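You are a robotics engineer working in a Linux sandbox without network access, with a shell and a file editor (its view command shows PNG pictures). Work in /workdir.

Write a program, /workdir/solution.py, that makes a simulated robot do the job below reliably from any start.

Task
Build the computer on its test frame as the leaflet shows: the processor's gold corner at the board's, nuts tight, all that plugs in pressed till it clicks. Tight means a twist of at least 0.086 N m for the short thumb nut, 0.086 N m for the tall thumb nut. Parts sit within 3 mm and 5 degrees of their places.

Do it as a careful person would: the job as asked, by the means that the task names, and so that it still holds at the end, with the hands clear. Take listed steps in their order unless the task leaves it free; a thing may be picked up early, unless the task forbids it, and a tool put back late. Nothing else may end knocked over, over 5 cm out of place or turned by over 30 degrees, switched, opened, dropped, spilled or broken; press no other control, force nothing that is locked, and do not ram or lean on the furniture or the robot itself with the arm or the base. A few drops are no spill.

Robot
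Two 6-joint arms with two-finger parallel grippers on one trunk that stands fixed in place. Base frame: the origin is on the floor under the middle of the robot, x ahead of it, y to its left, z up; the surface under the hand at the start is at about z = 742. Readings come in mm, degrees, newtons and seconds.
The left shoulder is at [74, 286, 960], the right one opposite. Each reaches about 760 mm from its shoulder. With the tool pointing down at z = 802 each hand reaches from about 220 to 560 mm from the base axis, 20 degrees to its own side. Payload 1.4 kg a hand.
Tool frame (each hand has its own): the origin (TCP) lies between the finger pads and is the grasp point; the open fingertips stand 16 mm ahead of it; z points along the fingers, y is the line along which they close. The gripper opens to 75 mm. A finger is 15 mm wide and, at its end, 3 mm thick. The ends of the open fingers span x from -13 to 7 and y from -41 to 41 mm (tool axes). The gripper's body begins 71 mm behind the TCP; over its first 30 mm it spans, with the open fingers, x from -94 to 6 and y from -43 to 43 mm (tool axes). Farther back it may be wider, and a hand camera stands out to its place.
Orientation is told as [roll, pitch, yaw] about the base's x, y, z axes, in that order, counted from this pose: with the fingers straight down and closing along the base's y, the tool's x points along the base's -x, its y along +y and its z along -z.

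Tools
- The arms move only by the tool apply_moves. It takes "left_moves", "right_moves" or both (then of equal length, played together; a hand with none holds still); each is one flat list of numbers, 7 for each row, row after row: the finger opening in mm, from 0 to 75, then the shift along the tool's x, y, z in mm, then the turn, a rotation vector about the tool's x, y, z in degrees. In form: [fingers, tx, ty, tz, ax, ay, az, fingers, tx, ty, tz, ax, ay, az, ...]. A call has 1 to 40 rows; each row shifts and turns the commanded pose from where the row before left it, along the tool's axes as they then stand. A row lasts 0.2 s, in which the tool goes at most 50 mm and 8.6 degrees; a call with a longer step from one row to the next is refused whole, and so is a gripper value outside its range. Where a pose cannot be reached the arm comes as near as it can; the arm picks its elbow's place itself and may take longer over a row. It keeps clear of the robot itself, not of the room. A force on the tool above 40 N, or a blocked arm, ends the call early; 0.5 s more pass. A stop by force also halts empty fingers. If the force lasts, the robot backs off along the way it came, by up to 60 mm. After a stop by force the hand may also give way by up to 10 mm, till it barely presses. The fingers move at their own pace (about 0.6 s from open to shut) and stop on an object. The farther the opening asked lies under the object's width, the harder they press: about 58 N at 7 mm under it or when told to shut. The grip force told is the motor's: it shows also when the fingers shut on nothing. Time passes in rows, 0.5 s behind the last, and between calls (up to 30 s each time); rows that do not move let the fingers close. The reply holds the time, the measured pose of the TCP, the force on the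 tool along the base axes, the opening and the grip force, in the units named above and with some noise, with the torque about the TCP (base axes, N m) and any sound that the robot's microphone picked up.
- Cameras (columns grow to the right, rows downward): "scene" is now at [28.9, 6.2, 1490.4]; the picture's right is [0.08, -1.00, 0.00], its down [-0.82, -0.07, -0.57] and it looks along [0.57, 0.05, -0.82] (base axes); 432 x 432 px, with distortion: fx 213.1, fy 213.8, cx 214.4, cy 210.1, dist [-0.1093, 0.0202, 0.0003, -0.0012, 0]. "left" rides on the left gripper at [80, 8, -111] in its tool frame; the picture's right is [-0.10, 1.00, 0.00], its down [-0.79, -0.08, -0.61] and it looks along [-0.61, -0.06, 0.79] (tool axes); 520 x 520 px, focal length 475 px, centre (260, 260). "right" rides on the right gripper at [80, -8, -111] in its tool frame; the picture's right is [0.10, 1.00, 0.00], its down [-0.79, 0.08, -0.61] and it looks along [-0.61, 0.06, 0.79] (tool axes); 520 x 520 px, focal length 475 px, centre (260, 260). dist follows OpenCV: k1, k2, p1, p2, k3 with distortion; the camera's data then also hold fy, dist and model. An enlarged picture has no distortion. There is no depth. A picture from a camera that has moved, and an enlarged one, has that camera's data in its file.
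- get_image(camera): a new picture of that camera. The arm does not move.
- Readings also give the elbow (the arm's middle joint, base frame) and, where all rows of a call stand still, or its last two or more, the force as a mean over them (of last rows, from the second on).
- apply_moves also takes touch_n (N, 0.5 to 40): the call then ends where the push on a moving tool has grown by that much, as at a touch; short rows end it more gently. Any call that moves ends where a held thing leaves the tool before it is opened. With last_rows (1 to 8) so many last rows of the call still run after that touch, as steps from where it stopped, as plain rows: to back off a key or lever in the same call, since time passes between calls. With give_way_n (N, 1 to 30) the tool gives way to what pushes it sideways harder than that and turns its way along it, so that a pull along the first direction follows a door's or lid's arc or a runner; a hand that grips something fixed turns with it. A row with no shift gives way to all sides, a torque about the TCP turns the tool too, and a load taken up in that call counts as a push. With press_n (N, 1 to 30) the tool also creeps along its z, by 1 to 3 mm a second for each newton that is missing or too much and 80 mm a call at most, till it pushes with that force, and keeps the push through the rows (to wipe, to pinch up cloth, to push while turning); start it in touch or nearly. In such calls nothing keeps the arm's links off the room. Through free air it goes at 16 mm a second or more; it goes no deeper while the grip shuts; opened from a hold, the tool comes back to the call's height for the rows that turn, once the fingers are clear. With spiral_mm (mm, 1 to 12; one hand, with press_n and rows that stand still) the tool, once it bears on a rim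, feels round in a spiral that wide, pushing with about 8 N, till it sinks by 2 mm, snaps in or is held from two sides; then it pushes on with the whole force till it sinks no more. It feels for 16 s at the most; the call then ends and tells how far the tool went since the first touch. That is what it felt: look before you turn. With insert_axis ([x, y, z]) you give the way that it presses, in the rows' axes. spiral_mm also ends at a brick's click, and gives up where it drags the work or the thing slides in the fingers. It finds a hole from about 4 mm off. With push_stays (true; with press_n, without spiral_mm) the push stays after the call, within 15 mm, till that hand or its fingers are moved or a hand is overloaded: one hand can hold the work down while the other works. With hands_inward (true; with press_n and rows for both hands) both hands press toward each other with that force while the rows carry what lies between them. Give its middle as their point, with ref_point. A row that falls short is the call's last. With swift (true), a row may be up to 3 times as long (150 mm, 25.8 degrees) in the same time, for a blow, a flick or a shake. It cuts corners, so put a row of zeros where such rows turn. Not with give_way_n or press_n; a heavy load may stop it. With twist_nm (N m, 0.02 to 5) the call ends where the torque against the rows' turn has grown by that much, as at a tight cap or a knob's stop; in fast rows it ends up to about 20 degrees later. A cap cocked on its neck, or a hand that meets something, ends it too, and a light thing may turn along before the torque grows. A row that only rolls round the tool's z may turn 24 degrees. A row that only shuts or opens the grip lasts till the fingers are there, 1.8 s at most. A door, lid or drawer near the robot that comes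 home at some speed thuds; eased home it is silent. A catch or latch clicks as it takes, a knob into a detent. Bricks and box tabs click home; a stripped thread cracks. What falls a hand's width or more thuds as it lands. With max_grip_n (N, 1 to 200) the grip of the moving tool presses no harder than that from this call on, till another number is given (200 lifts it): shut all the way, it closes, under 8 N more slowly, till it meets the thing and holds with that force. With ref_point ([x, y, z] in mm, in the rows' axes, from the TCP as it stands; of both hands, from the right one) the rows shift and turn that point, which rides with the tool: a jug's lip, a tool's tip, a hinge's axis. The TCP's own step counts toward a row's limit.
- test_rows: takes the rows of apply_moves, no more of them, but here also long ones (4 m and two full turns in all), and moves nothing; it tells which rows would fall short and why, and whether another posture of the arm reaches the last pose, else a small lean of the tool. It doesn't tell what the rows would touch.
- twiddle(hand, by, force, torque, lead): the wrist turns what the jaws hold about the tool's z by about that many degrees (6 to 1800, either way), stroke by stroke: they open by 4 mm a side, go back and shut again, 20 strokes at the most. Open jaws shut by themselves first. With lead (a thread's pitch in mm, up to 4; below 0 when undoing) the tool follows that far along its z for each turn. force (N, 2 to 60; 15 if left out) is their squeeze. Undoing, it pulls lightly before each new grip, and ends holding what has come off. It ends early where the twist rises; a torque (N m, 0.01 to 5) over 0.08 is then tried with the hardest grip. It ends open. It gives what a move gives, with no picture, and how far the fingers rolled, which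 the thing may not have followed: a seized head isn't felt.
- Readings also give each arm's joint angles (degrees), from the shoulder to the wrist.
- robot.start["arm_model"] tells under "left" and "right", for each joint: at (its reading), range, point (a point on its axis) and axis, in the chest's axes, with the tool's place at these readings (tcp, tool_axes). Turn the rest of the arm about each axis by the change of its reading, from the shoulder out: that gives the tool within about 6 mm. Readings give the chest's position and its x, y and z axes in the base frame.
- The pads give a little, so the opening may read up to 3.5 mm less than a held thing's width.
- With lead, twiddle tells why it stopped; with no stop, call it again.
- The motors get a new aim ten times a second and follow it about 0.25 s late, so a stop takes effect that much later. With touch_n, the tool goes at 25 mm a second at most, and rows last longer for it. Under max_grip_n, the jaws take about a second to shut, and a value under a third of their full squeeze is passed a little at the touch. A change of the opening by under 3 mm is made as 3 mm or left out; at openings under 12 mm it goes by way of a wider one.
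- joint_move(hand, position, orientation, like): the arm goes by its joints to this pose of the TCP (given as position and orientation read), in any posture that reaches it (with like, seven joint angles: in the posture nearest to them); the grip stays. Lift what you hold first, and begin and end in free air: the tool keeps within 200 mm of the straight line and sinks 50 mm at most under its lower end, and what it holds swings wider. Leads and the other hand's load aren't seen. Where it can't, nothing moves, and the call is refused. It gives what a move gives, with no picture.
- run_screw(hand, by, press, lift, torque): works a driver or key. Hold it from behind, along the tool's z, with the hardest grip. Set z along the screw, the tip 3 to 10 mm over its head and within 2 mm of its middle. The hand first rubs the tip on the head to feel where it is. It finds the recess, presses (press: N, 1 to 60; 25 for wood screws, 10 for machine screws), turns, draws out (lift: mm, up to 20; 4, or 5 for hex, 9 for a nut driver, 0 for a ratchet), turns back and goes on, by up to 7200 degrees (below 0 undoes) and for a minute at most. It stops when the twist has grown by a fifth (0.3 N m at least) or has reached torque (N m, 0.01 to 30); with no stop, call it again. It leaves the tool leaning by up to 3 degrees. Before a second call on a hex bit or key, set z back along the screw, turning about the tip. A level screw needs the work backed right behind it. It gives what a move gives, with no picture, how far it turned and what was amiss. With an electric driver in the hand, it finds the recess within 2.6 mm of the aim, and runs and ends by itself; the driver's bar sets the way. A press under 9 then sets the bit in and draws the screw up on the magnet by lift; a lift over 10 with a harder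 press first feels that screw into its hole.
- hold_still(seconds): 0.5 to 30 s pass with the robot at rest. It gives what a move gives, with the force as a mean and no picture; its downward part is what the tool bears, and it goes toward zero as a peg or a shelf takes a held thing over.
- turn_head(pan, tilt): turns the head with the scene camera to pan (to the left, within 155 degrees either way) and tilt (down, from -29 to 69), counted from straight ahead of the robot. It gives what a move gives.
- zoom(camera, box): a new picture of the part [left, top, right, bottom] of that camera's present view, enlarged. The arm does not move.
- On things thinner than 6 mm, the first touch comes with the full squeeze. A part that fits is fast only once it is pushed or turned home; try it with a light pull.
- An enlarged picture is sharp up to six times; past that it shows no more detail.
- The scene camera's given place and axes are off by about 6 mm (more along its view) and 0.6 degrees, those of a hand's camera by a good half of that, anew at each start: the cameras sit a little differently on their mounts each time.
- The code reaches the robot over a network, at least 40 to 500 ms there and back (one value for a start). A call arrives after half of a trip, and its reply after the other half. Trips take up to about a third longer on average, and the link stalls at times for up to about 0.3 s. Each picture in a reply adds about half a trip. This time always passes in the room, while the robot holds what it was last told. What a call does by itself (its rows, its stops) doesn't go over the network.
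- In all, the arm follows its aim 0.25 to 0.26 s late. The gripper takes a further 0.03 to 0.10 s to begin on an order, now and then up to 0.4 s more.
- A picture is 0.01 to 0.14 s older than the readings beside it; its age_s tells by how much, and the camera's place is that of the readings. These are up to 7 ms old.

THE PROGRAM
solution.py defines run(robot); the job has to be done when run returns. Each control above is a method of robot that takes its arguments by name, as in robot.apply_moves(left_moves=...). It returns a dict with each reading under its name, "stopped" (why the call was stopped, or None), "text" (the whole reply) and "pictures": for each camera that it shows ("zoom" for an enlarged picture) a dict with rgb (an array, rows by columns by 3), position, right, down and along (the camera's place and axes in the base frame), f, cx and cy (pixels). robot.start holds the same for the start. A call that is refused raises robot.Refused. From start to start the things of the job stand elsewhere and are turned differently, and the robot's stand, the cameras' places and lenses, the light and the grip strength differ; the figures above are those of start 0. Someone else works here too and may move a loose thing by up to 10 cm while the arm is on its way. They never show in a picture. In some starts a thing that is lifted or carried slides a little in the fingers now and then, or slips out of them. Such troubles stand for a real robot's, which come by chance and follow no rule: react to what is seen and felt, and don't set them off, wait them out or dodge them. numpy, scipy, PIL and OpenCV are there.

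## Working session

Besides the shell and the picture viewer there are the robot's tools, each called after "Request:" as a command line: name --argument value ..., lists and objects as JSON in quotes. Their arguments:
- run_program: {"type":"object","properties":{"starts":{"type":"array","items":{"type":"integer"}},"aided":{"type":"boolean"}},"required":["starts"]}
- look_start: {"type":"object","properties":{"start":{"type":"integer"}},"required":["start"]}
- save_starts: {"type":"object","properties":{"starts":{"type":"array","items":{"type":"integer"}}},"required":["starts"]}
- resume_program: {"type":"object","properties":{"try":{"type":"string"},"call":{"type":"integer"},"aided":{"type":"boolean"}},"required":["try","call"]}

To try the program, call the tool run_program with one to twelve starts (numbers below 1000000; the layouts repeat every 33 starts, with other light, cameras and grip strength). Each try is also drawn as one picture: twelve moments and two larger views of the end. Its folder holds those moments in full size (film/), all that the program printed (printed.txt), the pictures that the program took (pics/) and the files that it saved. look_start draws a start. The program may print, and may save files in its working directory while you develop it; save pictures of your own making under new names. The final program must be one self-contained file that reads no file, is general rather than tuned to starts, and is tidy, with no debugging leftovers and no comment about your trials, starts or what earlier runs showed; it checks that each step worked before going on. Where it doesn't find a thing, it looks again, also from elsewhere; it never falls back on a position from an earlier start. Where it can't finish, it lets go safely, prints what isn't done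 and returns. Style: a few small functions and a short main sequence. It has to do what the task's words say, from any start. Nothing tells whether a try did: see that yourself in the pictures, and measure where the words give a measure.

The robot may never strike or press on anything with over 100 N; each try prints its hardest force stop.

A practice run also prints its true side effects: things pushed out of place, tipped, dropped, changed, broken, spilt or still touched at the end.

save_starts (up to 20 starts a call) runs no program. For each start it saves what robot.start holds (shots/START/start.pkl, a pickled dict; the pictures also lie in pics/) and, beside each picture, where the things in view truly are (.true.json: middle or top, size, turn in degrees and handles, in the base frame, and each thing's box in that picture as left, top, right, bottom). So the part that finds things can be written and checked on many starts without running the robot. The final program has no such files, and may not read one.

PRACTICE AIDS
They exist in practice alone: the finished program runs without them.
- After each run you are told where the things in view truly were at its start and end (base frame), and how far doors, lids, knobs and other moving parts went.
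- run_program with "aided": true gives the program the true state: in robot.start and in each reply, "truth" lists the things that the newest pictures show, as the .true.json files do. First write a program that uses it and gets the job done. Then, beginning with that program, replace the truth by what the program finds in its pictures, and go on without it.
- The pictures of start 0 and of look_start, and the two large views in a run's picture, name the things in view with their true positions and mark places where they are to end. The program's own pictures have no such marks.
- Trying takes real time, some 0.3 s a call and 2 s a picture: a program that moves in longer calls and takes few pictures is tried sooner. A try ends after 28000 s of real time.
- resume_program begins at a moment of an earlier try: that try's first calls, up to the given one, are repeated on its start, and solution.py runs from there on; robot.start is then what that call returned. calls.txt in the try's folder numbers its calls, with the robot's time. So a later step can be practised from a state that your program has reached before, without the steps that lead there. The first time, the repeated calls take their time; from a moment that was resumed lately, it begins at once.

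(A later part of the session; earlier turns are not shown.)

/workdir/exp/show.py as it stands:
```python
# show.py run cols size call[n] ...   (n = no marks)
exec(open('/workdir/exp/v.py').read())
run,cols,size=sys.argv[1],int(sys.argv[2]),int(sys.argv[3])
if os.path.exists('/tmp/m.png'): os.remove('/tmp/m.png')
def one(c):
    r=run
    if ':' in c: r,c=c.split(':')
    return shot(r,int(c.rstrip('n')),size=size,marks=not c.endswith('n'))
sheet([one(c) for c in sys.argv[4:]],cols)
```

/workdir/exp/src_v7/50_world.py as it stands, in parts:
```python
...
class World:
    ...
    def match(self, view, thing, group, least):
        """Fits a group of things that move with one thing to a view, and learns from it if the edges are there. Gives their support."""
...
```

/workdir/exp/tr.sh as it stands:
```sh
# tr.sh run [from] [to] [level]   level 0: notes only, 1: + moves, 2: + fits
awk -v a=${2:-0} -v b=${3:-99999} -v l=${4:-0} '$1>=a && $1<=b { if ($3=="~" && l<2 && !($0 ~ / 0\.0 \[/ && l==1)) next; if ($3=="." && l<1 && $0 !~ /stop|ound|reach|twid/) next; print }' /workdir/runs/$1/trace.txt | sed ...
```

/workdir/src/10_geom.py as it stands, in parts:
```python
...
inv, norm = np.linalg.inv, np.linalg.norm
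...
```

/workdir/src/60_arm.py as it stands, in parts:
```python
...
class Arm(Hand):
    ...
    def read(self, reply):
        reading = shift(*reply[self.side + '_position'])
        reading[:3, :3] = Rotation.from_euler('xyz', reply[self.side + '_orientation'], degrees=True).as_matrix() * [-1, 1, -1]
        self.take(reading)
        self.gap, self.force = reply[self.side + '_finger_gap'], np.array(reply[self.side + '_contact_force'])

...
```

View /tmp/m.png

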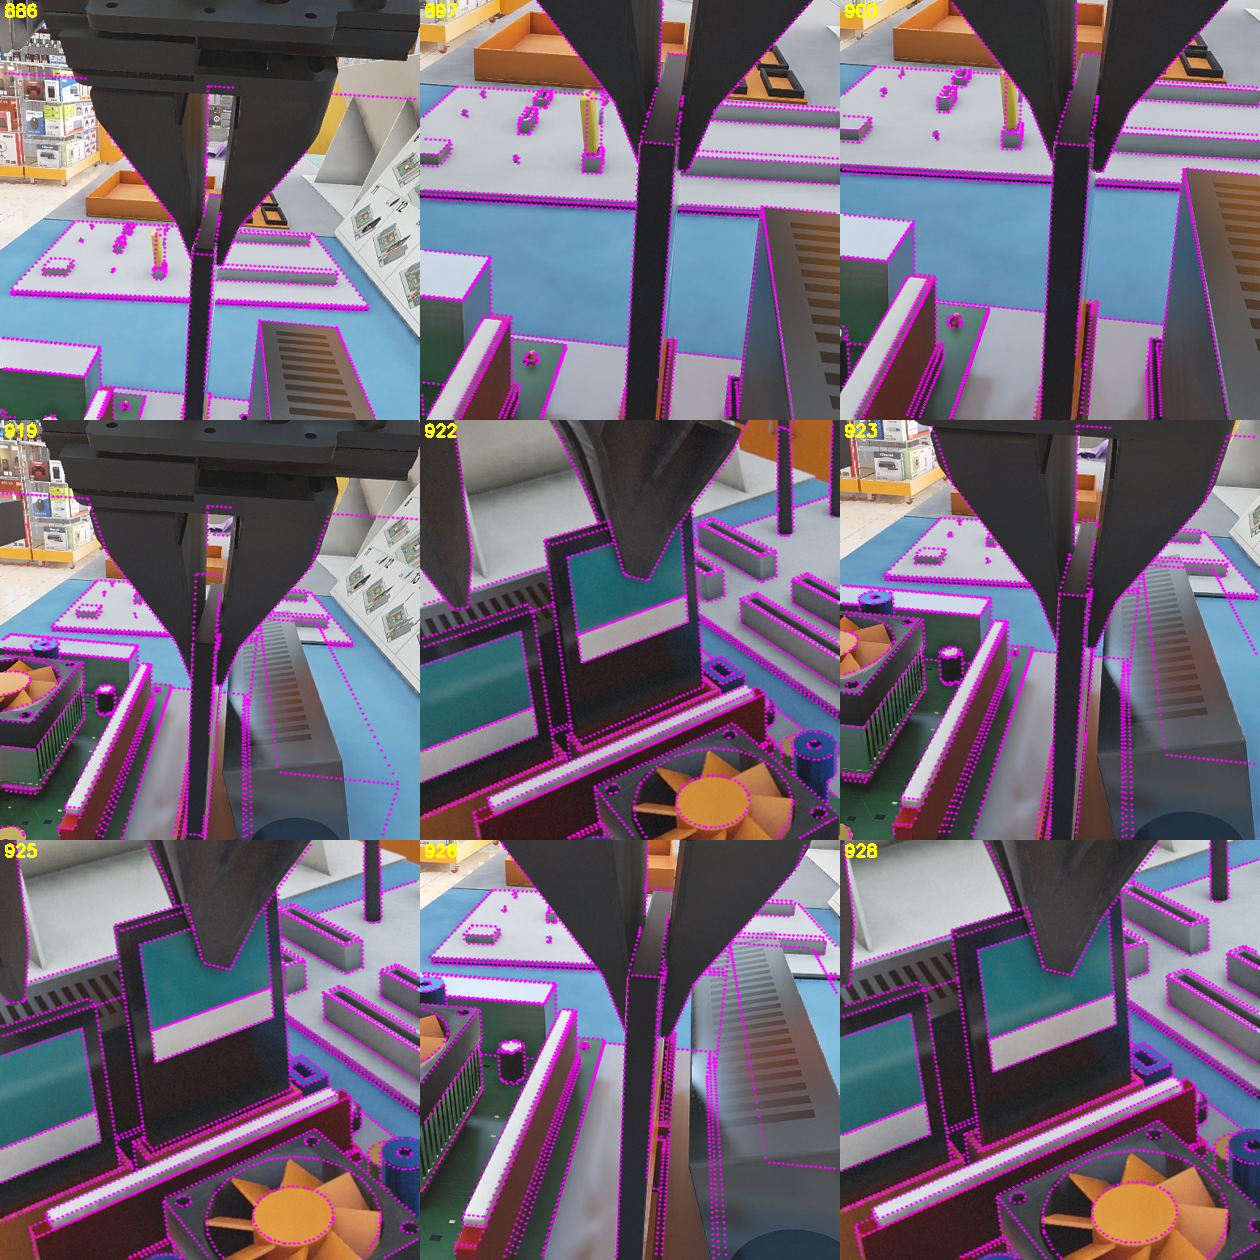

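```bash
cd /workdir && ls runs | tr '\n' ' '; cat > exp/slips.py <<'E'
import re,glob,sys,numpy as np
names='main board|short thumb nut|tall thumb nut|processor|beeper|wireless card|coin cell|memory module|finned cooler|cooler fan|graphics card|power supply|solid state drive|boot stick|aerial'
for run in sorted(glob.glob('runs/0[23]*')):
    try: L=open(run+'/trace.txt').read().split('\n')
    except: continue
    held={}; way=''; step=''; n=0; out=[]; last={}
    for l in L:
        m=re.match(r'(\d+) t(\d+)\s+(.*)',l)
        if not m: continue
        c,t,r=int(m[1]),int(m[2]),m[3]
        if r.startswith('STEP'): step=r[5:]
        if r.startswith('way'): way=re.sub(r'np.float64|array|\s+',' ',r)[:90]
        a=re.match(r'\. apply ([lr]) n(\d+) p\[(.*?)\].* g([\d.]+)',r)
        if a:
            s,g=a[1],float(a[4]); p=np.array(a[3].split(),float)
            if 'left the tool' in r or (g<.8 and s in held):
                out.append(f'  OUT {c} {step} after {t-held.get(s,(t,0))[0]}s calls {c-held.get(s,(0,c))[1]} '+(re.search(r'row \d+',r) or [''])[0]+f' of {a[2]} {way}'); held.pop(s,None)
            elif s in last and g<last[s]-4 and g>.8 and a[2]=='1': held[s]=(t,c); n+=1
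            elif s in last and g>last[s]+4: held.pop(s,None)
            last[s]=g
        b=re.match(r'~ \d+ (%s) [\d. -]+\[(.*?)\]'%names,r)
        if b and held and b[1]!='main board' and b[1] in step:
            d=np.array(b[2].split(),float)
            if np.linalg.norm(d[:3])>4: out.append(f'  slide {c} {step} {d.round().astype(int)} after {min(t-h[0] for h in held.values())}s')
    if out: print(run[5:],L[-2][:12]); print('\n'.join(out))
E
python exp/slips.py | cut -c1-170
```

```text
002_start1 003_start0 004_start0 005_start0 006_start0 006_start1 006_start10 006_start11 006_start2 006_start3 006_start4 006_start5 006_start6 006_start7 006_start8 006_start9 007_start0 008_start0 009_start2 010_start4 011_start4 012_start0 012_start4 013_start0 014_start0 014_start2 015_start0 015_start7 015_start9 016_start0 016_start4 016_start7 017_start0 018_start0 019_start0 020_start0 021_start0 021_start4 021_start7 021_start9 022_start1 022_start11 022_start3 022_start5 023_start10 023_start11 023_start2 023_start3 024_start12 024_start13 024_start14 024_start15 024_start16 024_start17 024_start18 024_start19 025_start14 025_start18 025_start19 025_start2 026_start0 026_start1 026_start2 026_start3 027_start14 027_start18 027_start2 027_start9 028_start12 028_start6 028_start8 028_start9 029_start12 029_start3 029_start6 029_start8 030_start13 030_start15 030_start16 030_start8 021_start0 1940 t3876  
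  OUT 399 2 short thumb nut after 1s calls 1 row 2 of 6 way [('right', np.int64(10),  ([-0.4, 0.7, -8.8]), 4), ('left', np.int64(16),  ([-2.5, 0. 
  slide 547 4 beeper [-2 -4  1 -1 -1  0] after 37s
  OUT 1153 10 tall thumb nut after 3s calls 1 row 10 of 10 way [('left', np.int64(16),  ([14.1, 0. , 45.2]), 25)] 3.4 [461.6 57.3 773.1]
  slide 1794 15 solid state drive [-2 -4  0 -1  0  0] after 13s
  slide 1893 18 aerial [ 7  9  0  3 -3  0] after 12s
  slide 1922 18 aerial [-4  4  2  0  0  0] after 38s
021_start4 1649 t3481  
  slide 1576 15 solid state drive [-6  0  1  1  3  0] after 29s
021_start7 781 t1909   
  slide 300 2 short thumb nut [ 3 -3  0  0  0  0] after 28s
  OUT 451 3 processor after 1s calls 1 row 2 of 4 way [('left', np.int64(37),  ([ 0. , 0. , 18.8]), 0)] 2.55 [371.9 47.6 766. ]
  slide 719 5 wireless card [ 0  6  4 10  1  0] after 33s
021_start9 2355 t5117  
  slide 117 1 short thumb nut [ 7  3 -7  1  0  0] after 16s
  slide 556 4 beeper [-2  0 -4  0  0  0] after 29s
  OUT 820 9 finned cooler after 2s calls 1 row 4 of 4 way [('right', np.int64(58),  ([-5.6, 0. , 32.3]), 19)] 1.21 [410.6 56.2 770.8]
  OUT 1791 15 solid state drive after 2s calls 1 row 4 of 4 way [('right', np.int64(7),  ([ -0. , -10.5, 98.5]), 40)] 2.35 [465.5 -55. 749.4]
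  OUT 2016 18 aerial after 5s calls 2 row 12 of 23 way [('right',  (8.25),  ([ 2.6, -9.7, 102.1]), 55)] 3.7 [518.1 174.4 761.3]
  slide 2048 18 aerial [-2 -7  0 -8  2 -1] after 6s
  slide 2051 18 aerial [-5  8  3  0  0  0] after 14s
  slide 2067 18 aerial [ 6 -3 -1  0  1  0] after 22s
022_start1 1523 t3064 S
  slide 799 13 graphics card [ 2 -9 -2 -1  0  0] after 15s
  slide 813 13 graphics card [ 0  6 -2  5  0 -1] after 38s
  slide 1339 15 solid state drive [-1  1 -4  1  1  0] after 17s
022_start5 1777 t3894 S
  slide 686 6 coin cell [ 0 -4 -5 -4  0  0] after 14s
  slide 717 7 memory module [-1 -4 -1 -2  0  0] after 16s
  OUT 830 10 tall thumb nut after 0s calls 0 row 1 of 1 way [('left', np.int64(10),  ([14.3, 0. , 11. ]), 5), ('right', np.int64(16),  ([-2.1, -0.
  slide 954 11 tall thumb nut [0 4 0 7 0 0] after 18s
  slide 1662 16 solid state drive [  1  -2 -12   0   0   0] after 18s
023_start10 1261 t2679 S
  slide 391 4 beeper [-5  1  1  0  0  0] after 16s
  slide 621 10 tall thumb nut [-1 -3  4  0  0  1] after 31s
  slide 862 12 cooler fan [-3  2  3  0  0  0] after 17s
  slide 892 13 graphics card [ 0 -4  2  0  0  0] after 17s
  slide 955 13 graphics card [-5  2 -2  1  0  0] after 30s
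  slide 1043 15 solid state drive [ 1  4 -3  2 -2  0] after 30s
  slide 1044 15 solid state drive [13 -2  2 -1 -6  1] after 30s
  slide 1046 15 solid state drive [-6 -1  1  0  3 -1] after 35s
  slide 1053 15 solid state drive [ 4 -2  1 -2 -1  0] after 43s
  slide 1071 15 solid state drive [-7 -4  0  0  0  0] after 77s
  slide 1135 17 boot stick [ 1  5  0  2  0 -2] after 22s
  slide 1136 17 boot stick [ 0 -5  0 -1  0  0] after 22s
  slide 1186 18 aerial [-1 -5  0 -1  0  0] after 30s
  slide 1248 19 aerial [-4  1 -2 -1  1  0] after 35s
023_start11 1354 t2521 S
  slide 503 4 beeper [ 0 -4 -3  0  0  0] after 24s
  slide 1001 14 power supply [ 1 -4  2 -1  0  0] after 23s
  slide 1027 15 solid state drive [ 3 -3  0 -2  0  1] after 14s
  slide 1073 15 solid state drive [-1 -4 -2  0  0  0] after 82s
  slide 1103 16 solid state drive [-4  0  0  0  0  0] after 17s
  slide 1129 17 boot stick [ 1  3  3 -1  0 -1] after 14s
  slide 1194 18 aerial [ 0  4 -1  1  0  0] after 14s
  slide 1201 18 aerial [ 1 -7  0  0 -1  0] after 21s
  slide 1222 18 aerial [ 2 -7  3 -6  0  0] after 42s
  slide 1249 18 aerial [0 3 4 1 0 0] after 23s
  slide 1251 18 aerial [ 1  2 -4  0  0  0] after 26s
023_start2 1280 t2488 S
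  slide 504 7 memory module [-4 -6  0 -2  0  0] after 15s
  slide 505 7 memory module [-2  1  4  1  0  0] after 15s
  slide 534 8 memory module [ 0 -5  1 -1  0  0] after 13s
  slide 535 8 memory module [0 0 5 0 0 0] after 13s
  slide 859 13 graphics card [ 1 -6 -2  0  0  0] after 18s
  slide 996 14 power supply [ 7 -1 -3  0  0  1] after 16s
  slide 999 14 power supply [ 1 -6 -1 -1  0  0] after 21s
  slide 1045 15 solid state drive [ 2  6  0  4 -1  0] after 15s
  slide 1061 15 solid state drive [ 0  4  0  4  1 -1] after 35s
  slide 1062 15 solid state drive [ 1 -5 -1 -4 -1  0] after 35s
  slide 1117 16 solid state drive [ 4 -3 -2 -2  0  0] after 34s
  slide 1119 16 solid state drive [-5  3  2  1  0  0] after 38s
  slide 1120 16 solid state drive [-14   2  -4   1   8   2] after 38s
  slide 1122 16 solid state drive [12  1  5  1 -8 -1] after 42s
  slide 1159 17 boot stick [ 1  2 -4  0  0 -1] after 24s
023_start3 1367 t2318 S
  slide 191 1 short thumb nut [  4   0  12   2 -26   0] after 21s
  slide 192 1 short thumb nut [-9 -1 -7 -3 26  0] after 21s
  slide 1140 14 power supply [ 1  0 -7  0 -1  0] after 13s
  slide 1218 16 solid state drive [13  2  3  1 -5 -1] after 26s
  slide 1220 16 solid state drive [-8 -1 -1  0  2  0] after 30s
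  slide 1221 16 solid state drive [ 9  1  0  1 -5  0] after 30s
  slide 1223 16 solid state drive [-11  -1  -1   0   6   0] after 33s
  slide 1246 16 solid state drive [-4  0 -4  0  1  0] after 69s
025_start14 1577 t2806 S
  OUT 132 1 short thumb nut after 1s calls 1 row 4 of 4 way [('left', np.int64(10),  ([12.1, -0. , -1.6]), 10), ('right', np.int64(16),  ([-9. , 2
  OUT 433 3 processor after 2s calls 2 row 1 of 35 way [('left', np.int64(37),  ([ 0. , 0. , 16.7]), 0)] 3.94 [489.5 32.6 767.7]
  OUT 1076 13 graphics card after 2s calls 1 row 4 of 4 way [('right',  (14.5),  ([-6.3, -2.5, 70.1]), 10), ('left',  (60.0),  ([ 7. , -62.3, 38.5
  slide 1220 15 solid state drive [-1 -5  0  0  0  0] after 16s
  slide 1253 16 solid state drive [-2  2 -4  1  0  1] after 14s
  slide 1254 16 solid state drive [-1  3 -3  0  0  0] after 14s
  slide 1269 16 solid state drive [ -3 -17  -1  -9   2   0] after 34s
  slide 1353 16 solid state drive [ 8 -6  5  0 -2 -1] after 155s
  slide 1407 16 solid state drive [-2 -4  1 -1 -1  0] after 17s
  slide 1425 16 solid state drive [ 1  6  1  2 -1  0] after 21s
  slide 1439 16 solid state drive [ 2 14  0  9 -1  0] after 37s
  slide 1447 16 solid state drive [ 2 13  0  8 -1  0] after 46s
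  slide 1458 16 solid state drive [ 2 13  0  7 -1  0] after 57s
  slide 1465 16 solid state drive [ 2 12  0  7 -1  0] after 65s
025_start18 1339 t2157 S
  slide 437 4 beeper [-1  3 -2  1  0  0] after 88s
  slide 451 4 beeper [-2  2 -3  1  0  0] after 100s
  slide 604 7 memory module [ 8  0 -5 -3 -3  0] after 12s
  slide 633 7 memory module [-1  5 -2  0  0  0] after 38s
  slide 654 7 memory module [ 1 -1 -5  0  0  0] after 67s
  slide 1085 15 solid state drive [-12  -2   1   0   8   0] after 27s
  slide 1092 15 solid state drive [-12   0   1   0   7   0] after 33s
  slide 1104 15 solid state drive [-13  -1   1   0   8   0] after 43s
  slide 1114 15 solid state drive [-17  -1   1   0  10   0] after 53s
  slide 1124 15 solid state drive [-14  -1   0   0   8   0] after 61s
  slide 1157 16 solid state drive [-13   1   6   1   3   1] after 14s
025_start19 1127 t2116 S
  slide 1043 17 boot stick [ 0  7 -2  1  0  0] after 30s
025_start2 1628 t3048 S
  slide 560 7 memory module [ 0 -6 -2 -2  0  0] after 13s
  slide 561 7 memory module [-3  0  4  0  0  0] after 13s
  slide 591 8 memory module [ 2 -6  1 -2  0  0] after 12s
  slide 592 8 memory module [-2  0  4  0  0  0] after 12s
  slide 924 13 graphics card [ 2 -7  1  0  0  0] after 16s
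  slide 1470 17 boot stick [ 0  2 -4  1  0  0] after 19s
  slide 1482 17 boot stick [ 2  9 -2  6 -1  0] after 36s
  slide 1486 17 boot stick [ 0 -5  2 -1  0  0] after 40s
027_start14 1387 t2663 S
  slide 498 4 beeper [-1  2 -4  0  0  0] after 19s
  slide 1283 19 aerial [-2  3 -2  7  3  0] after 9s
027_start2 1508 t3053 S
  slide 455 4 beeper [-3  3 -1  0  0  0] after 16s
  slide 1357 16 solid state drive [-1 -1 -6 -1 -1  0] after 15s
  slide 1466 19 aerial [-2 -4  1 -2  1  0] after 34s
028_start12 1240 t2546 S
  slide 422 4 beeper [-3 -3  0  1  0  0] after 13s
  slide 455 4 beeper [ 1 -5 -1 -2 -2  0] after 22s
  slide 690 8 memory module [-1  3  3  2  1  0] after 16s
  slide 769 10 tall thumb nut [-4 -2 -1  0  0  0] after 30s
  OUT 977 13 graphics card after 2s calls 1 row 4 of 4 way [('right',  (14.5),  ([-6.3, -2.8, 72.1]), 10)] 1.06 [294.4 -60. 764.5]
  slide 1074 14 power supply [ 0 11 -1  2  0  0] after 14s
028_start6 1597 t3138 S
  OUT 1093 13 graphics card after 2s calls 1 row 4 of 4 way [('right',  (14.5),  ([-6.3, 0. , 71.3]), 0)] 0.96 [271.2 -81.1 764.6]
  slide 1299 13 graphics card [0 3 3 3 0 0] after 263s
028_start8 1392 t2784 S
  OUT 1111 13 graphics card after 2s calls 1 row 4 of 4 way [('right',  (14.5),  ([-6.3, -1.3, 71.2]), 5)] 1.02 [298.3 -71.7 764.7]
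029_start12 386 t714    
  OUT 140  after 21s calls 21 row 6 of 6 
029_start8 392 t621    
  OUT 64  after 2s calls 1 row 4 of 4 
030_start13 1124 t2650 S
  slide 395 4 beeper [-1 -4  2  2 -1  0] after 20s
  OUT 423 4 beeper after 70s calls 36 row 1 of 1 way [('left',  (11.9),  ([10.8, 0.3, -2.2]), 56), ('right',  (12.0),  ([ 0.8, -2.9, 27. ])
030_start15 1495 t3170 S
  slide 410 4 beeper [-4 -4  0  1  0  0] after 16s
  slide 445 4 beeper [ 0  5 -2 -1 -1  0] after 20s
  OUT 909 14 power supply after 4s calls 2 row 8 of 20 way [('right', np.int64(40),  ([ 0. , -9.3, 79.4]), 35)] 2.41 [553.7 -30.8 749.4]
  slide 1312 15 solid state drive [ 0  0 -7  0  0  0] after 11s
  slide 1417 17 boot stick [ 0 -3 -4 -1  0  0] after 21s
030_start16 1542 t2776 S
  slide 122 1 short thumb nut [-4 -2  1  0  0  0] after 15s
  OUT 362 3 processor after 0s calls 0 row 1 of 1 way [('left', np.int64(37),  ([ 0. , 0. , 17.9]), 0)] 2.23 [429.5 -7. 767.4]
  slide 596 4 beeper [-6 -3  0 -4  0 -3] after 14s
  slide 614 4 beeper [ 0  4 -4  0  0  0] after 21s
  slide 653 5 wireless card [ 4 -8 -4  1  2  0] after 26s
  slide 658 5 wireless card [-9  4  6  2  6  0] after 31s
  OUT 983 11 tall thumb nut after 0s calls 0 row 1 of 1 way [('left', np.int64(16),  ([14.1, 0. , 45.2]), 24)] 4.52 [447.6 32.9 773.9]
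  OUT 1104 11 tall thumb nut after 4s calls 2 row 10 of 10 way [('left', np.int64(16),  ([12.4, -0. , 44.1]), 24)] 5.73 [447.6 32.9 773.8]
  slide 1242 13 graphics card [ 4 -3  2 -1  0  0] after 11s
  slide 1283 13 graphics card [ 4 -3  0  0  0  1] after 6s
  slide 1287 13 graphics card [-4  4 -1  0  0 -1] after 17s
  slide 1462 17 boot stick [ 2  4 -2  3 -1  0] after 14s
030_start8 1083 t2041 S
  slide 923 16 solid state drive [  0   0 -21  -1   0   0] after 14s
```

```bash
cd /workdir && W=200 bash exp/tr.sh 030_start16 353 524 1 | grep -vE "^\S+ t\S+  [lr] n[0-9]{2} " | cut -c1-200 | head -130
```

```text
353 t734  l n3 p[423.4 61.1 834.3] F[-2 0.2 -1.1] g29.6
353 t734 STEP 3 processor
353 t734 STATE 3
353 t734 way [('left', (37), array([0 , 0 , 17.9]), 0)] 2.23 [429.5 -7 767.4]
356 t746 twin 816 -0.34
356 t746 twin 800 -0.44
356 t746 twin 834 -0.35
357 t747  l n2 p[286.7 251.2 779.9] F[-1.5 0.1 1.2] g47.7
359 t748  l n2 p[286.9 251.9 772.2] F[-0.3 0.4 0.4] g47.7
361 t749  l n1 p[288.4 251.1 774] F[0.2 -0.4 -0.9] g47.7
361 t749 grasp off [0.5 -0.6 0 -0.3 -0.3 -0.1]
362 t751  l n1 p[289.8 252.2 775.9] F[-1.7 2.1 1.1] g0.0 stopped in row 1 (left hand): the held thing left the tool; the commanded pose is now the measured one
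362 t751 TROUBLE stopped in row 1 (left hand): the held thing left the tool; the commanded pose is now the measured one
363 t752  l n1 p[289.9 252.7 776] F[-0.2 0.2 -0.5] g15.2
364 t752  r n1 p[145.3 -518.9 1004.9] F[0.1 -0.1 0.3] g75.1
365 t754  l n3 p[290.6 251.7 815.2] F[-1.2 1.1 -2.6] g15.2
378 t761 way [('left', (37), array([0 , 0 , 17.9]), 0)] 2.79 [429.5 -7 767.4]
381 t771 TROUBLE the processor is not as it was
382 t773  l n1 p[286.5 251.9 805.1] F[-0.3 0.3 0.6] g48.1
383 t774  r n1 p[145.3 -519.1 1005] F[0.2 0.7 0.4] g75.1
384 t775  l n3 p[288.5 251.5 846.4] F[1 -0.4 -1.4] g48.1
415 t807 twin 0 0.0
415 t807 twin 0 0.0
415 t807 twin 0 0.0
415 t807 way [('left', (37), array([-8.8, 0 , -10.9]), 57), ('right', (37), array([0 , 0 , 17.9]), 158)] 11.47 [429.5 -7 767.4]
418 t818 twin 0 0.0
418 t818 twin 0 0.0
418 t818 twin 0 0.0
419 t820  l n2 p[652.1 68.1 813.5] F[-9.9 5.2 3.4] g48.1
421 t821  l n3 p[653.4 69.9 796.3] F[-2.8 1.4 1.7] g48.1
423 t823  l n4 p[649.8 70.1 790.1] F[-5.3 1 2.2] g48.1
423 t823 grasp off [-4 0.7 -5.3 0.4 0.9 -0.5]
424 t824  l n1 p[648.3 70.4 787.2] F[-3.5 1.7 1.5] g0.0
424 t824 TROUBLE the fingers missed the processor
425 t825  l n1 p[648.3 70.2 787.1] F[-3.7 1.2 1.1] g15.2
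426 t826  r n1 p[145.3 -519.1 1005] F[-0.4 0.2 -0.2] g75.1
427 t827  l n3 p[649.2 69.4 826.7] F[4.6 -1.5 -2.2] g15.2
459 t901  l n2 p[604.5 124.5 875] F[2.9 -1.5 -0.1] g74.7
461 t901 twin 0 0.0
461 t901 twin 0 0.0
461 t901 twin 0 0.0
461 t901 way [('left', (37), array([0 , 2.8, -14.5]), 50), ('right', (37), array([9.9, 0 , 16.6]), 114)] 24.95 [451 169 742]
464 t916 twin 0 0.0
464 t916 twin 0 0.0
464 t916 twin 0 0.0
465 t918  l n2 p[655.6 72.6 828.6] F[5.6 -2.1 -1] g47.7
467 t919  l n1 p[658.5 70.7 832.6] F[-15 7.3 1] g47.7
468 t920  l n3 p[659.3 71.6 809] F[-11.5 5.9 1.9] g47.7
470 t921  l n1 p[658.3 69.9 807.7] F[14.3 -6.5 -2.3] g47.7
471 t922  l n1 p[658.5 72.8 806.2] F[15 -6.9 -3.7] g47.7
472 t923  l n1 p[655.5 69.6 801.5] F[3.6 -1.7 -0.2] g47.7
472 t923 grasp off [-2.8 -1.4 -5.5 -0.1 0.3 -0.4]
473 t924  l n1 p[655.2 67.4 804.1] F[7.2 -3.4 -1.5] g0.0
473 t924 TROUBLE the fingers missed the processor
474 t925  l n1 p[655.3 67.7 803.5] F[-2 0.6 -0.1] g15.2
475 t926  r n1 p[149.7 -522.1 997.5] F[-0.6 1.1 -0.6] g75.1
476 t927  l n3 p[655.6 64.5 843.7] F[12.3 -5 -2.5] g15.2
494 t956  l n6 p[615.7 162.2 859.8] F[3.2 -0.3 -0.6] g75.1
496 t956 twin 0 0.0
496 t956 twin 0 0.0
496 t956 twin 0 0.0
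496 t956 way [('left', (37), array([0 , 2.7, -12.7]), 51), ('right', (37), array([-9.9, 0 , 16.6]), 113)] 21.4 [453 167 742]
499 t970 twin 0 0.0
499 t970 twin 0 0.0
499 t970 twin 0 0.0
500 t972  l n2 p[661.3 73 829.3] F[-1.4 0.1 2.5] g48.1
502 t973  l n1 p[662.5 67.9 830.6] F[9 -5.2 -0.7] g48.1
503 t974  l n3 p[665.9 68.8 816.2] F[-13.3 7.3 2.4] g48.1
505 t975  l n1 p[653.8 70.5 792.7] F[13.2 -6.9 -2.9] g48.1
506 t976  l n1 p[658.4 71.2 802.5] F[-2.5 0.3 -1.8] g48.1
507 t977  l n1 p[657.9 70.6 804.3] F[5.9 -2.9 -1.2] g48.1
507 t977 grasp off [-0.4 -0.3 -0.4 -0.1 0 -0.1]
508 t978  l n1 p[657.4 70.4 803.1] F[3.2 -1.4 -0.8] g0.0
508 t978 TROUBLE the fingers missed the processor
508 t978 FAILED 3 the fingers missed the processor
509 t979  l n1 p[657.6 70.6 803] F[3.6 -1.7 0.2] g15.2
510 t980  r n1 p[149.3 -521.9 997.8] F[-0.1 0.1 -0.2] g75.1
511 t981  l n3 p[658.7 70 841.3] F[-0.4 0.8 -2.7] g15.2
524 t989 STEP 4 beeper
524 t989 STATE 4
```

```bash
cd /workdir && python exp/show.py 030_start16 4 320 356 358 360 360n 375 378 381 381n 396 399 404 406 414 417 420 420n
```

```text
(no output)
```

View /tmp/m.png

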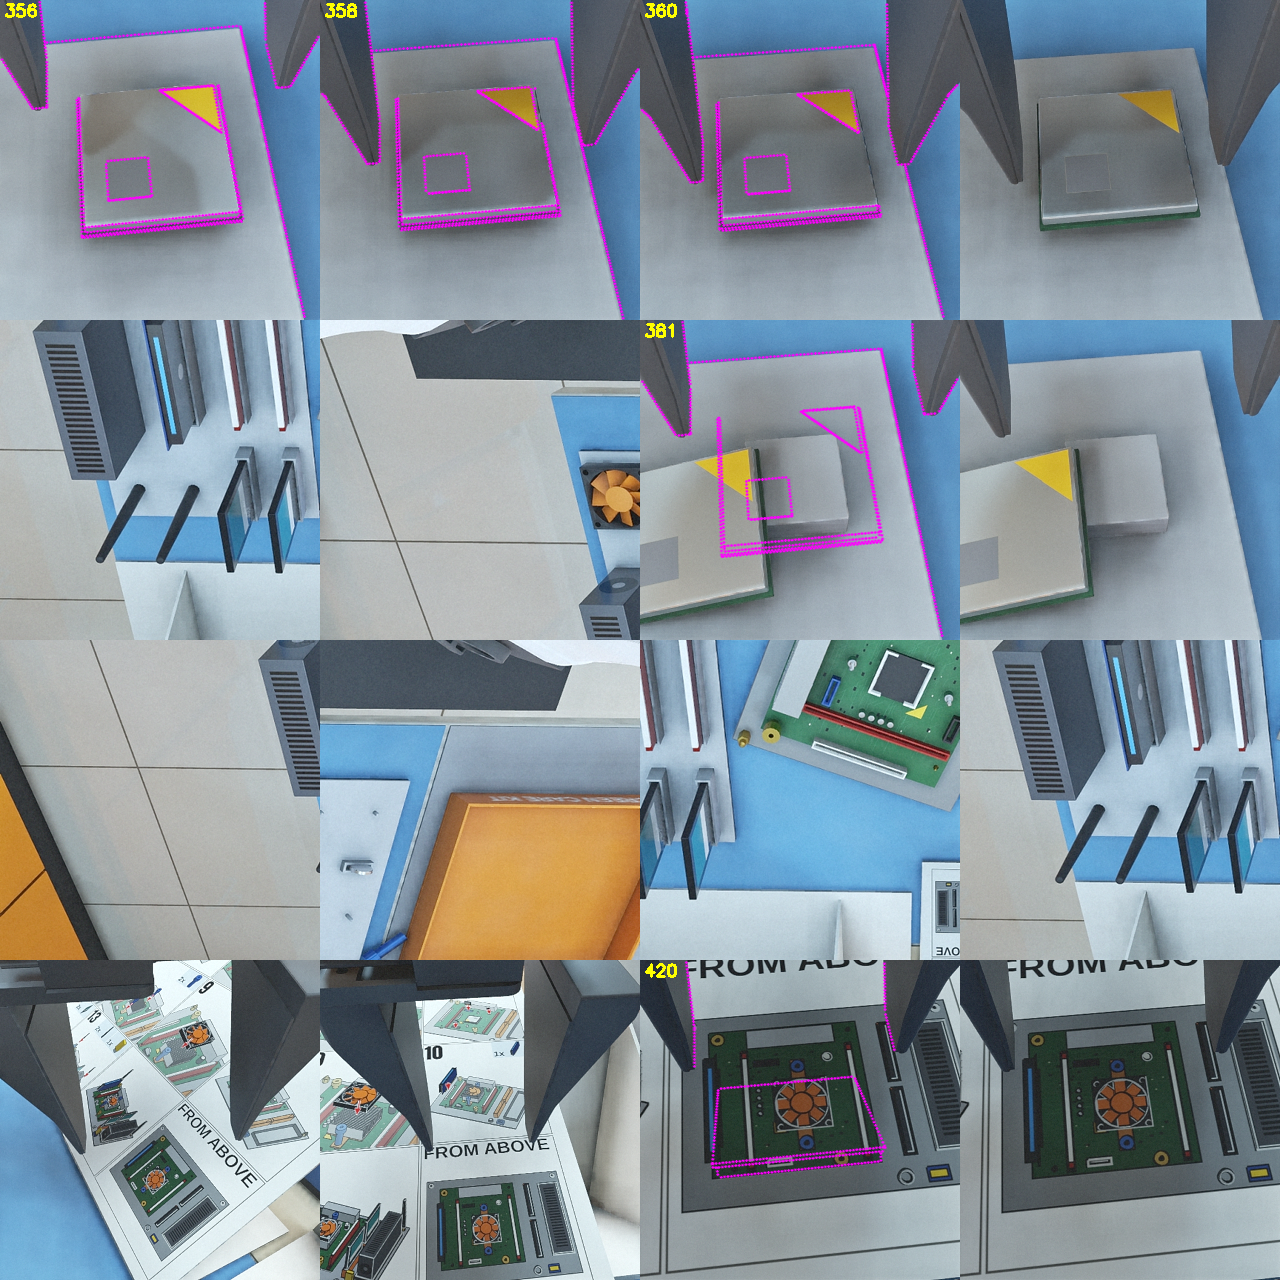

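```bash
cd /workdir && sed -n 1,200p src/20_models.py | grep -n -i -A3 "TABLE\|MAT_" | head -40; cat src/55_search.py
```

```text
49:TABLE_TOP, MAT_WIDTH, MAT_DEPTH = 742, 821, 448
50:TABLE = (block(0, 600, -MAT_WIDTH, 0, -20, 0, MAT) + block(0, 600, 0, 400, -20, 0, (140, 140, 150))
51:         + block(62, 400, 20, 400, 0, 33, ORANGE) + block(MAT_DEPTH + 39, 650, -MAT_WIDTH, 400, 0, 200, WHITE)
52:         + sum((block(MAT_DEPTH + d, 600, -415, 30, 0, 1.7 * d + 25, WHITE) for d in (0, 15, 30, 45)), []))
53-
54:# The robot's chest overhangs the table; the fingertips may go under it as long as they stay below a height. The head's mast stands on it.
55-CHEST_FRONT, CHEST_TOP, UNDER_CHEST, MAST = 168, 852, 772, (-45, 0)
56-CHEST = block(0, CHEST_FRONT, -420, 420, 795, CHEST_TOP, DARK) + sum((rod(60, y, 138, CHEST_TOP, 1000, DARK) for y in (-300, 300)), [])
57-TIP = 16.3


# ---------------------------------------------------------------- searching for things whose place is not known

def mosaic(pictures, camera):
    """One view made of enlarged pictures of one camera."""
    views = [View(picture, camera) for picture in pictures]
    corners = np.concatenate([([(0, 0), view.size - 1] - view.centre) / view.f for view in views]) * views[0].f
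    low, high = corners.min(0), corners.max(0)
    grid = np.stack(np.meshgrid(*map(np.arange, low, high)), -1) / views[0].f
    rgb = np.zeros((*grid.shape[:2], 3), np.uint8)
    for view, picture in zip(views, pictures):
        pixels = view.centre + view.f * grid
        rgb[view.shows(pixels, 0)] = read_at(picture['rgb'], pixels)[view.shows(pixels, 0)]
    return View({**pictures[0], 'rgb': rgb, 'cx': -low[0] - PIXEL, 'cy': -low[1] - PIXEL}, camera)


def find_mat(view):
    """The pose of the mat's front left corner."""
    points = np.stack(np.meshgrid(np.arange(100, 800, 2.), np.arange(-800, 800, 2.), TABLE_TOP, indexing='ij'), -1)[:, :, 0]
    red, green, blue = np.moveaxis(read_at(view.rgb, view.project(points)[0]), 2, 0)
    mask = (blue > 1.35 * red + 5) & (green > 1.2 * red)
    mask = cv2.morphologyEx(np.uint8(mask & (blue > .6 * np.median(blue[mask]))), cv2.MORPH_OPEN, np.ones((2, 2)))
    first, last = points[mask.sum(1) > 45, 0, 0][[0, -1]]
    filled = mask[abs(points[:, 0, 0] - first - MAT_DEPTH / 2) < MAT_DEPTH / 2].sum(0) > 12
    right = np.convolve(2. * filled - 1 + filled, np.ones(MAT_WIDTH // 2), 'valid').argmax()
    return shift(first if first > CHEST_FRONT + 30 else min(first, last - MAT_DEPTH - 39), points[0, right, 1] + MAT_WIDTH, TABLE_TOP)


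class Looks:
    """A shape as points on its surface, with their normals, weights and colours, and points on its edges."""

    def __init__(self, solids, folds=1):
        random, faces, seams = np.random.default_rng(0), [], []
        for solid in solids:
            hull = ConvexHull(solid.points)
            corners, ends = solid.points[hull.simplices], solid.points[solid.edges]
            area = np.cumsum(norm(np.cross(corners[:, 1] - corners[:, 0], corners[:, 2] - corners[:, 0]), axis=1) / 2)
            count = int(area[-1] ** .5 * min(2.5, 8 / len(solids) + .3)) + 1
            face = np.searchsorted(area, (np.arange(count) + .5) / count * area[-1])
            points = (random.dirichlet(np.ones(3), count)[..., None] * corners[face]).sum(1)
            faces.append(np.c_[points, hull.equations[face, :3], np.tile([area[-1] / count, *solid.colour], (count, 1))])
            seams.append(np.c_[ends[:, 0], ends[:, 1] - ends[:, 0], solid.faces[:, 0], solid.faces[:, 1]])
        faces, seams = np.concatenate(faces), np.concatenate(seams)
        faces = random.permutation(faces[distance_to(solids, faces[:, :3] + .03 * faces[:, 3:6]) > 0])
        length = np.cumsum(norm(seams[:, 3:6], axis=1))
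        seams = seams[np.searchsorted(length, np.linspace(0, length[-1], 400, endpoint=False))]
        seams[:, :3] += seams[:, 3:6] * (np.arange(400)[:, None] * .618 % 1)
        self.seams = np.float32(random.permutation(seams[distance_to(solids, seams[:, :3] + .05 * (seams[:, 6:9] + seams[:, 9:])) > 0])[:240])
        self.colours, self.which = np.unique(faces[:, 7:], axis=0, return_inverse=True)
        weights = faces[:, 6] / np.bincount(self.which, faces[:, 6])[self.which] ** .6
        self.points, self.normals = np.float32(faces[:, :3]), np.float32(faces[:, 3:6] * weights[:, None])
        self.solids, self.folds, self.size = solids, folds, norm(np.ptp(self.points, axis=0))
        self.middle = np.r_[0, 0, self.points[:, 2].mean()] if folds > 1 else self.points.mean(0)


class Evidence:
    """Tells how much better than the known scene a shape in some pose explains the colours and the edges in a view."""

    def __init__(self, view, scene):
        self.view, self.scene, self.maps = view, scene, {}
        pixels = np.stack(np.meshgrid(*(np.arange(0., n, 2) for n in view.size)), -1)
        self.depth, owner, colour = (v.reshape(*pixels.shape[:2], *v.shape[1:]) for v in cast(view, scene, pixels.reshape(-1, 2)))
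        seen, self.mm = view.rgb[::2, ::2], view.f / np.median(self.depth[owner >= 0]) / 2
        light = (colour.sum(2) > 300) & (colour[..., 2] > 150) & (seen.sum(2) > 0)
        self.seen = seen * np.clip(np.median(colour[light].sum(1) / seen[light].sum(1)), .7, 1.7) if light.sum() > 99 else seen
        points = view.pose[:3, 3] + view.rays(pixels) * self.depth[..., None]
        shade = Heights([body for body in scene if body[0] not in (PALM, *FINGERS)]).at(points, 6) > points[..., 2] + 3
        match = np.maximum(colour_match(self.seen, colour), shade * colour_match(self.seen, colour * .35))
        self.explained = np.where(seen.sum(2) == 0, 1, np.where(owner < 0, .5, match))
        known = cv2.morphologyEx(np.float32(colour), cv2.MORPH_GRADIENT, np.ones((3, 3))).max(2) > 15
        self.edges = orientation_field(view, 1.)[::2, ::2] * np.float32(1 - .8 * known)[..., None]
        stripes = (norm(cv2.GaussianBlur(self.edges, (0, 0), max(2 * self.mm, 3)), axis=2) / .35) ** 4
        self.edges, self.explained = self.edges / (1 + stripes[..., None]), self.explained / (1 + stripes)
        self.seen += (cv2.GaussianBlur(self.seen, (0, 0), 1.2 * self.mm) - self.seen) * (stripes / (1 + stripes))[..., None]

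    def colours(self, looks):
        """For each colour of a shape, how well it suits each pixel: in itself and against the known scene, taken together."""
        if looks not in self.maps:
            self.maps[looks] = np.float32([colour_match(self.seen, colour * .9) - .7 * self.explained for colour in looks.colours])
        return self.maps[looks]

    def cells(self, local):
        """For points in the camera's axes, their cells in the maps and whether they are in sight."""
        u, v = ((self.view.centre[k] + self.view.f * local[k] / np.maximum(local[2], 1)) / 2 + .5 for k in (0, 1))
        inside = (u >= 0) & (v >= 0) & (u < self.depth.shape[1]) & (v < self.depth.shape[0])
        cells = np.int32(v * inside) * self.depth.shape[1] + np.int32(u * inside)
        return cells, inside & (local[2] < self.depth.ravel()[cells] + 4)

    def suggests(self, looks, points):
        """How much unexplained colour of the shape, and how many unexplained edges, there are round each point."""
        cells, seen = self.cells(apply(inv(self.view.pose), points + 8 * Z).T)
        odd = (self.colours(looks).max(0) - .3 * self.explained).clip(0) + norm(self.edges, axis=2)
        return seen * cv2.blur(odd, (int(looks.size / 3 * self.mm) + 1,) * 2).ravel()[cells]

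    def score(self, looks, poses, blur, share=1.):
        """For each pose, sums for the colours and for the edges, blurred by so many mm, and their weights."""
        poses = np.float32(inv(self.view.pose) @ poses)
        turns, places = poses[:, :3, :3].transpose(1, 0, 2), poses[:, :3, 3].T[..., None]
        eyes, count, seams = -(turns * places).sum(0), int(len(looks.points) * share), looks.seams[:int(len(looks.seams) * share)]

        def facing(points, normals):
            return eyes @ normals.T - (points * normals).sum(1)

        cells, seen = self.cells(turns @ looks.points[:count].T + places)
        weight = facing(looks.points[:count], looks.normals[:count]).clip(0) / norm(eyes, axis=1, keepdims=True)
        gain = self.colours(looks).reshape(len(looks.colours), -1)[looks.which[:count], cells]
        sums = [(gain * weight * seen).sum(1), (weight * (.4 + .6 * seen)).sum(1)]
        if blur not in self.maps:
            width = max(blur * self.mm, .5)
            self.maps[blur] = cv2.GaussianBlur(self.edges, (0, 0), width).reshape(-1, 2).T * np.float32(np.hypot(1, width))
        (x, y, z), (dx, dy, dz) = local, _ = turns @ seams[:, :3].T + places, turns @ seams[:, 3:6].T
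        (cells, seen), a, b = self.cells(local), y * dz - z * dy, z * dx - x * dz
        first, second = facing(seams[:, :3], seams[:, 6:9]) > 0, facing(seams[:, :3], seams[:, 9:]) > 0
        weight = (first != second) + np.float32(.5) * (first & ((seams[:, 6:9] * seams[:, 9:]).sum(1) < .7) & second)
        gain = ((self.maps[blur][0][cells] * (a * a - b * b) + self.maps[blur][1][cells] * 2 * a * b) / (a * a + b * b + 1e-3)).clip(-.3, .7)
        return np.array(sums + [(gain * weight * seen).sum(1), (weight * (.4 + .6 * seen)).sum(1)])


def rate(evidence, looks, poses, blur, share=1.):
    """For each pose, how well the colours and how well the edges speak for it in all the views."""
    sums = np.hstack([sum(e.score(looks, poses[k:k + 1000], blur, share) for e in evidence) for k in range(0, len(poses), 1000)])
    return sums[0] / (sums[1].mean() + 1e-6) + sums[2] / (sums[3] + 1e-6)


def jitter(random, poses, pivot, doubt):
    """The poses, each shifted and turned at random about a point of the shape."""
    steps, places = random.normal(size=(len(poses), 6)) * doubt, poses[:, :3, :3] @ pivot + poses[:, :3, 3]
    moved = poses.copy()
    moved[:, :3, :3] = Rotation.from_rotvec(steps[:, 3:], degrees=True).as_matrix() @ poses[:, :3, :3]
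    moved[:, :3, 3] = places + steps[:, :3] - moved[:, :3, :3] @ pivot
    return moved


def distinct(poses, scores, looks, gap, count):
    """The best poses, no two of which are alike, and not all in one neighbourhood."""
    poses, scores, chosen = poses[np.argsort(-scores)[:3000]], -np.sort(-scores)[:3000], []
    marks = poses[:, :3, :3] @ (looks.middle + looks.size / 4 * np.r_[[Z, -Z]]).T + poses[:, :3, 3:]
    while len(chosen) < count and scores.max() > -np.inf:
        k = scores.argmax()
        chosen.append(poses[k])
        spin = abs(np.angle((poses[:, :3, 0] @ poses[k, :3, :2] @ [1, 1j]) ** looks.folds)) / looks.folds
        away = norm(marks - marks[k], axis=1).max(1)
        scores = np.where(np.maximum(away, spin * looks.size / 3) > gap, scores - 2 / count * (away < 2 * looks.size), -np.inf)
    return np.array(chosen)


def seek(evidence, looks, poses, doubt, unlikely, known=(), tries=6):
    """Improves the best of many poses by trial, then fits them and the known ones to the edges. Gives the best merit and its pose.

    unlikely gives a penalty for each of some poses."""
    random, found = np.random.default_rng(0), []
    for level, (fine, count) in enumerate(((1, 150), (.6, 60), (.35, 25), (.2, tries))):
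        scores = rate(evidence, looks, poses, fine * looks.size / 30, 1 if level else .35) - unlikely(poses)
        best = distinct(poses, scores, looks, looks.size / 12 + doubt[0] * (count == tries), count)
        poses = np.r_[best, jitter(random, np.repeat(best, 3000 // count, 0), looks.middle, fine * np.array(doubt))]
    for pose in [*known, *best]:
        spread, supports, sums = np.diag(np.square(doubt)) / 4, [], 0
        for e in evidence:
            pivot = apply(pose, looks.middle)
            motion, information, support = locate(e.view, [(looks.solids, pose)], e.scene, pivot, spread)
            pose, spread = about(pivot, motion) @ pose, inv(information) + np.diag([2] * 3 + [.1] * 3)
            supports, sums = supports + list(support), sums + e.score(looks, pose[None], looks.size / 100)[:, 0]
        merit = (sums[::2] / np.maximum(sums[1::2], 1e-6)).sum() - unlikely(pose[None])[0]
        found.append((merit * sum(supports) / (len(supports) + 5), pose))
    return max(found, key=lambda f: f[0])


def favour(view, scene, solids, pose, other):
    """How much better the colours in a view suit a shape in the other pose, at each pixel where the two poses differ."""
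    corners = view.project(apply(pose, np.concatenate([solid.box for solid in solids])))[0].clip(0, view.size - 1)
    pixels = np.stack(np.meshgrid(*np.linspace(corners.min(0), corners.max(0), 60).T), -1)
    (_, owner, first), (_, _, second) = (cast(view, [(solids, p), *scene], pixels.reshape(-1, 2)) for p in (pose, other))
    seen, differ = read_at(view.rgb, pixels).reshape(-1, 3), (owner == 0) & (norm(first - second, axis=1) > 80)
    border = (owner == 0) & ~differ & (cv2.dilate(np.uint8(differ).reshape(60, 60), np.ones((5, 5))).ravel() > 0)
    seen = seen * (np.median(first[border].sum(1) / (seen[border].sum(1) + 9)) if border.any() else 1)
    return list((colour_match(seen, second) - colour_match(seen, first))[differ])


def grid(x0, x1, y0, y1, step, z=0.):
    return np.stack(np.meshgrid(np.arange(x0, x1, step), np.arange(y0, y1, step), z), -1).reshape(-1, 3)
```

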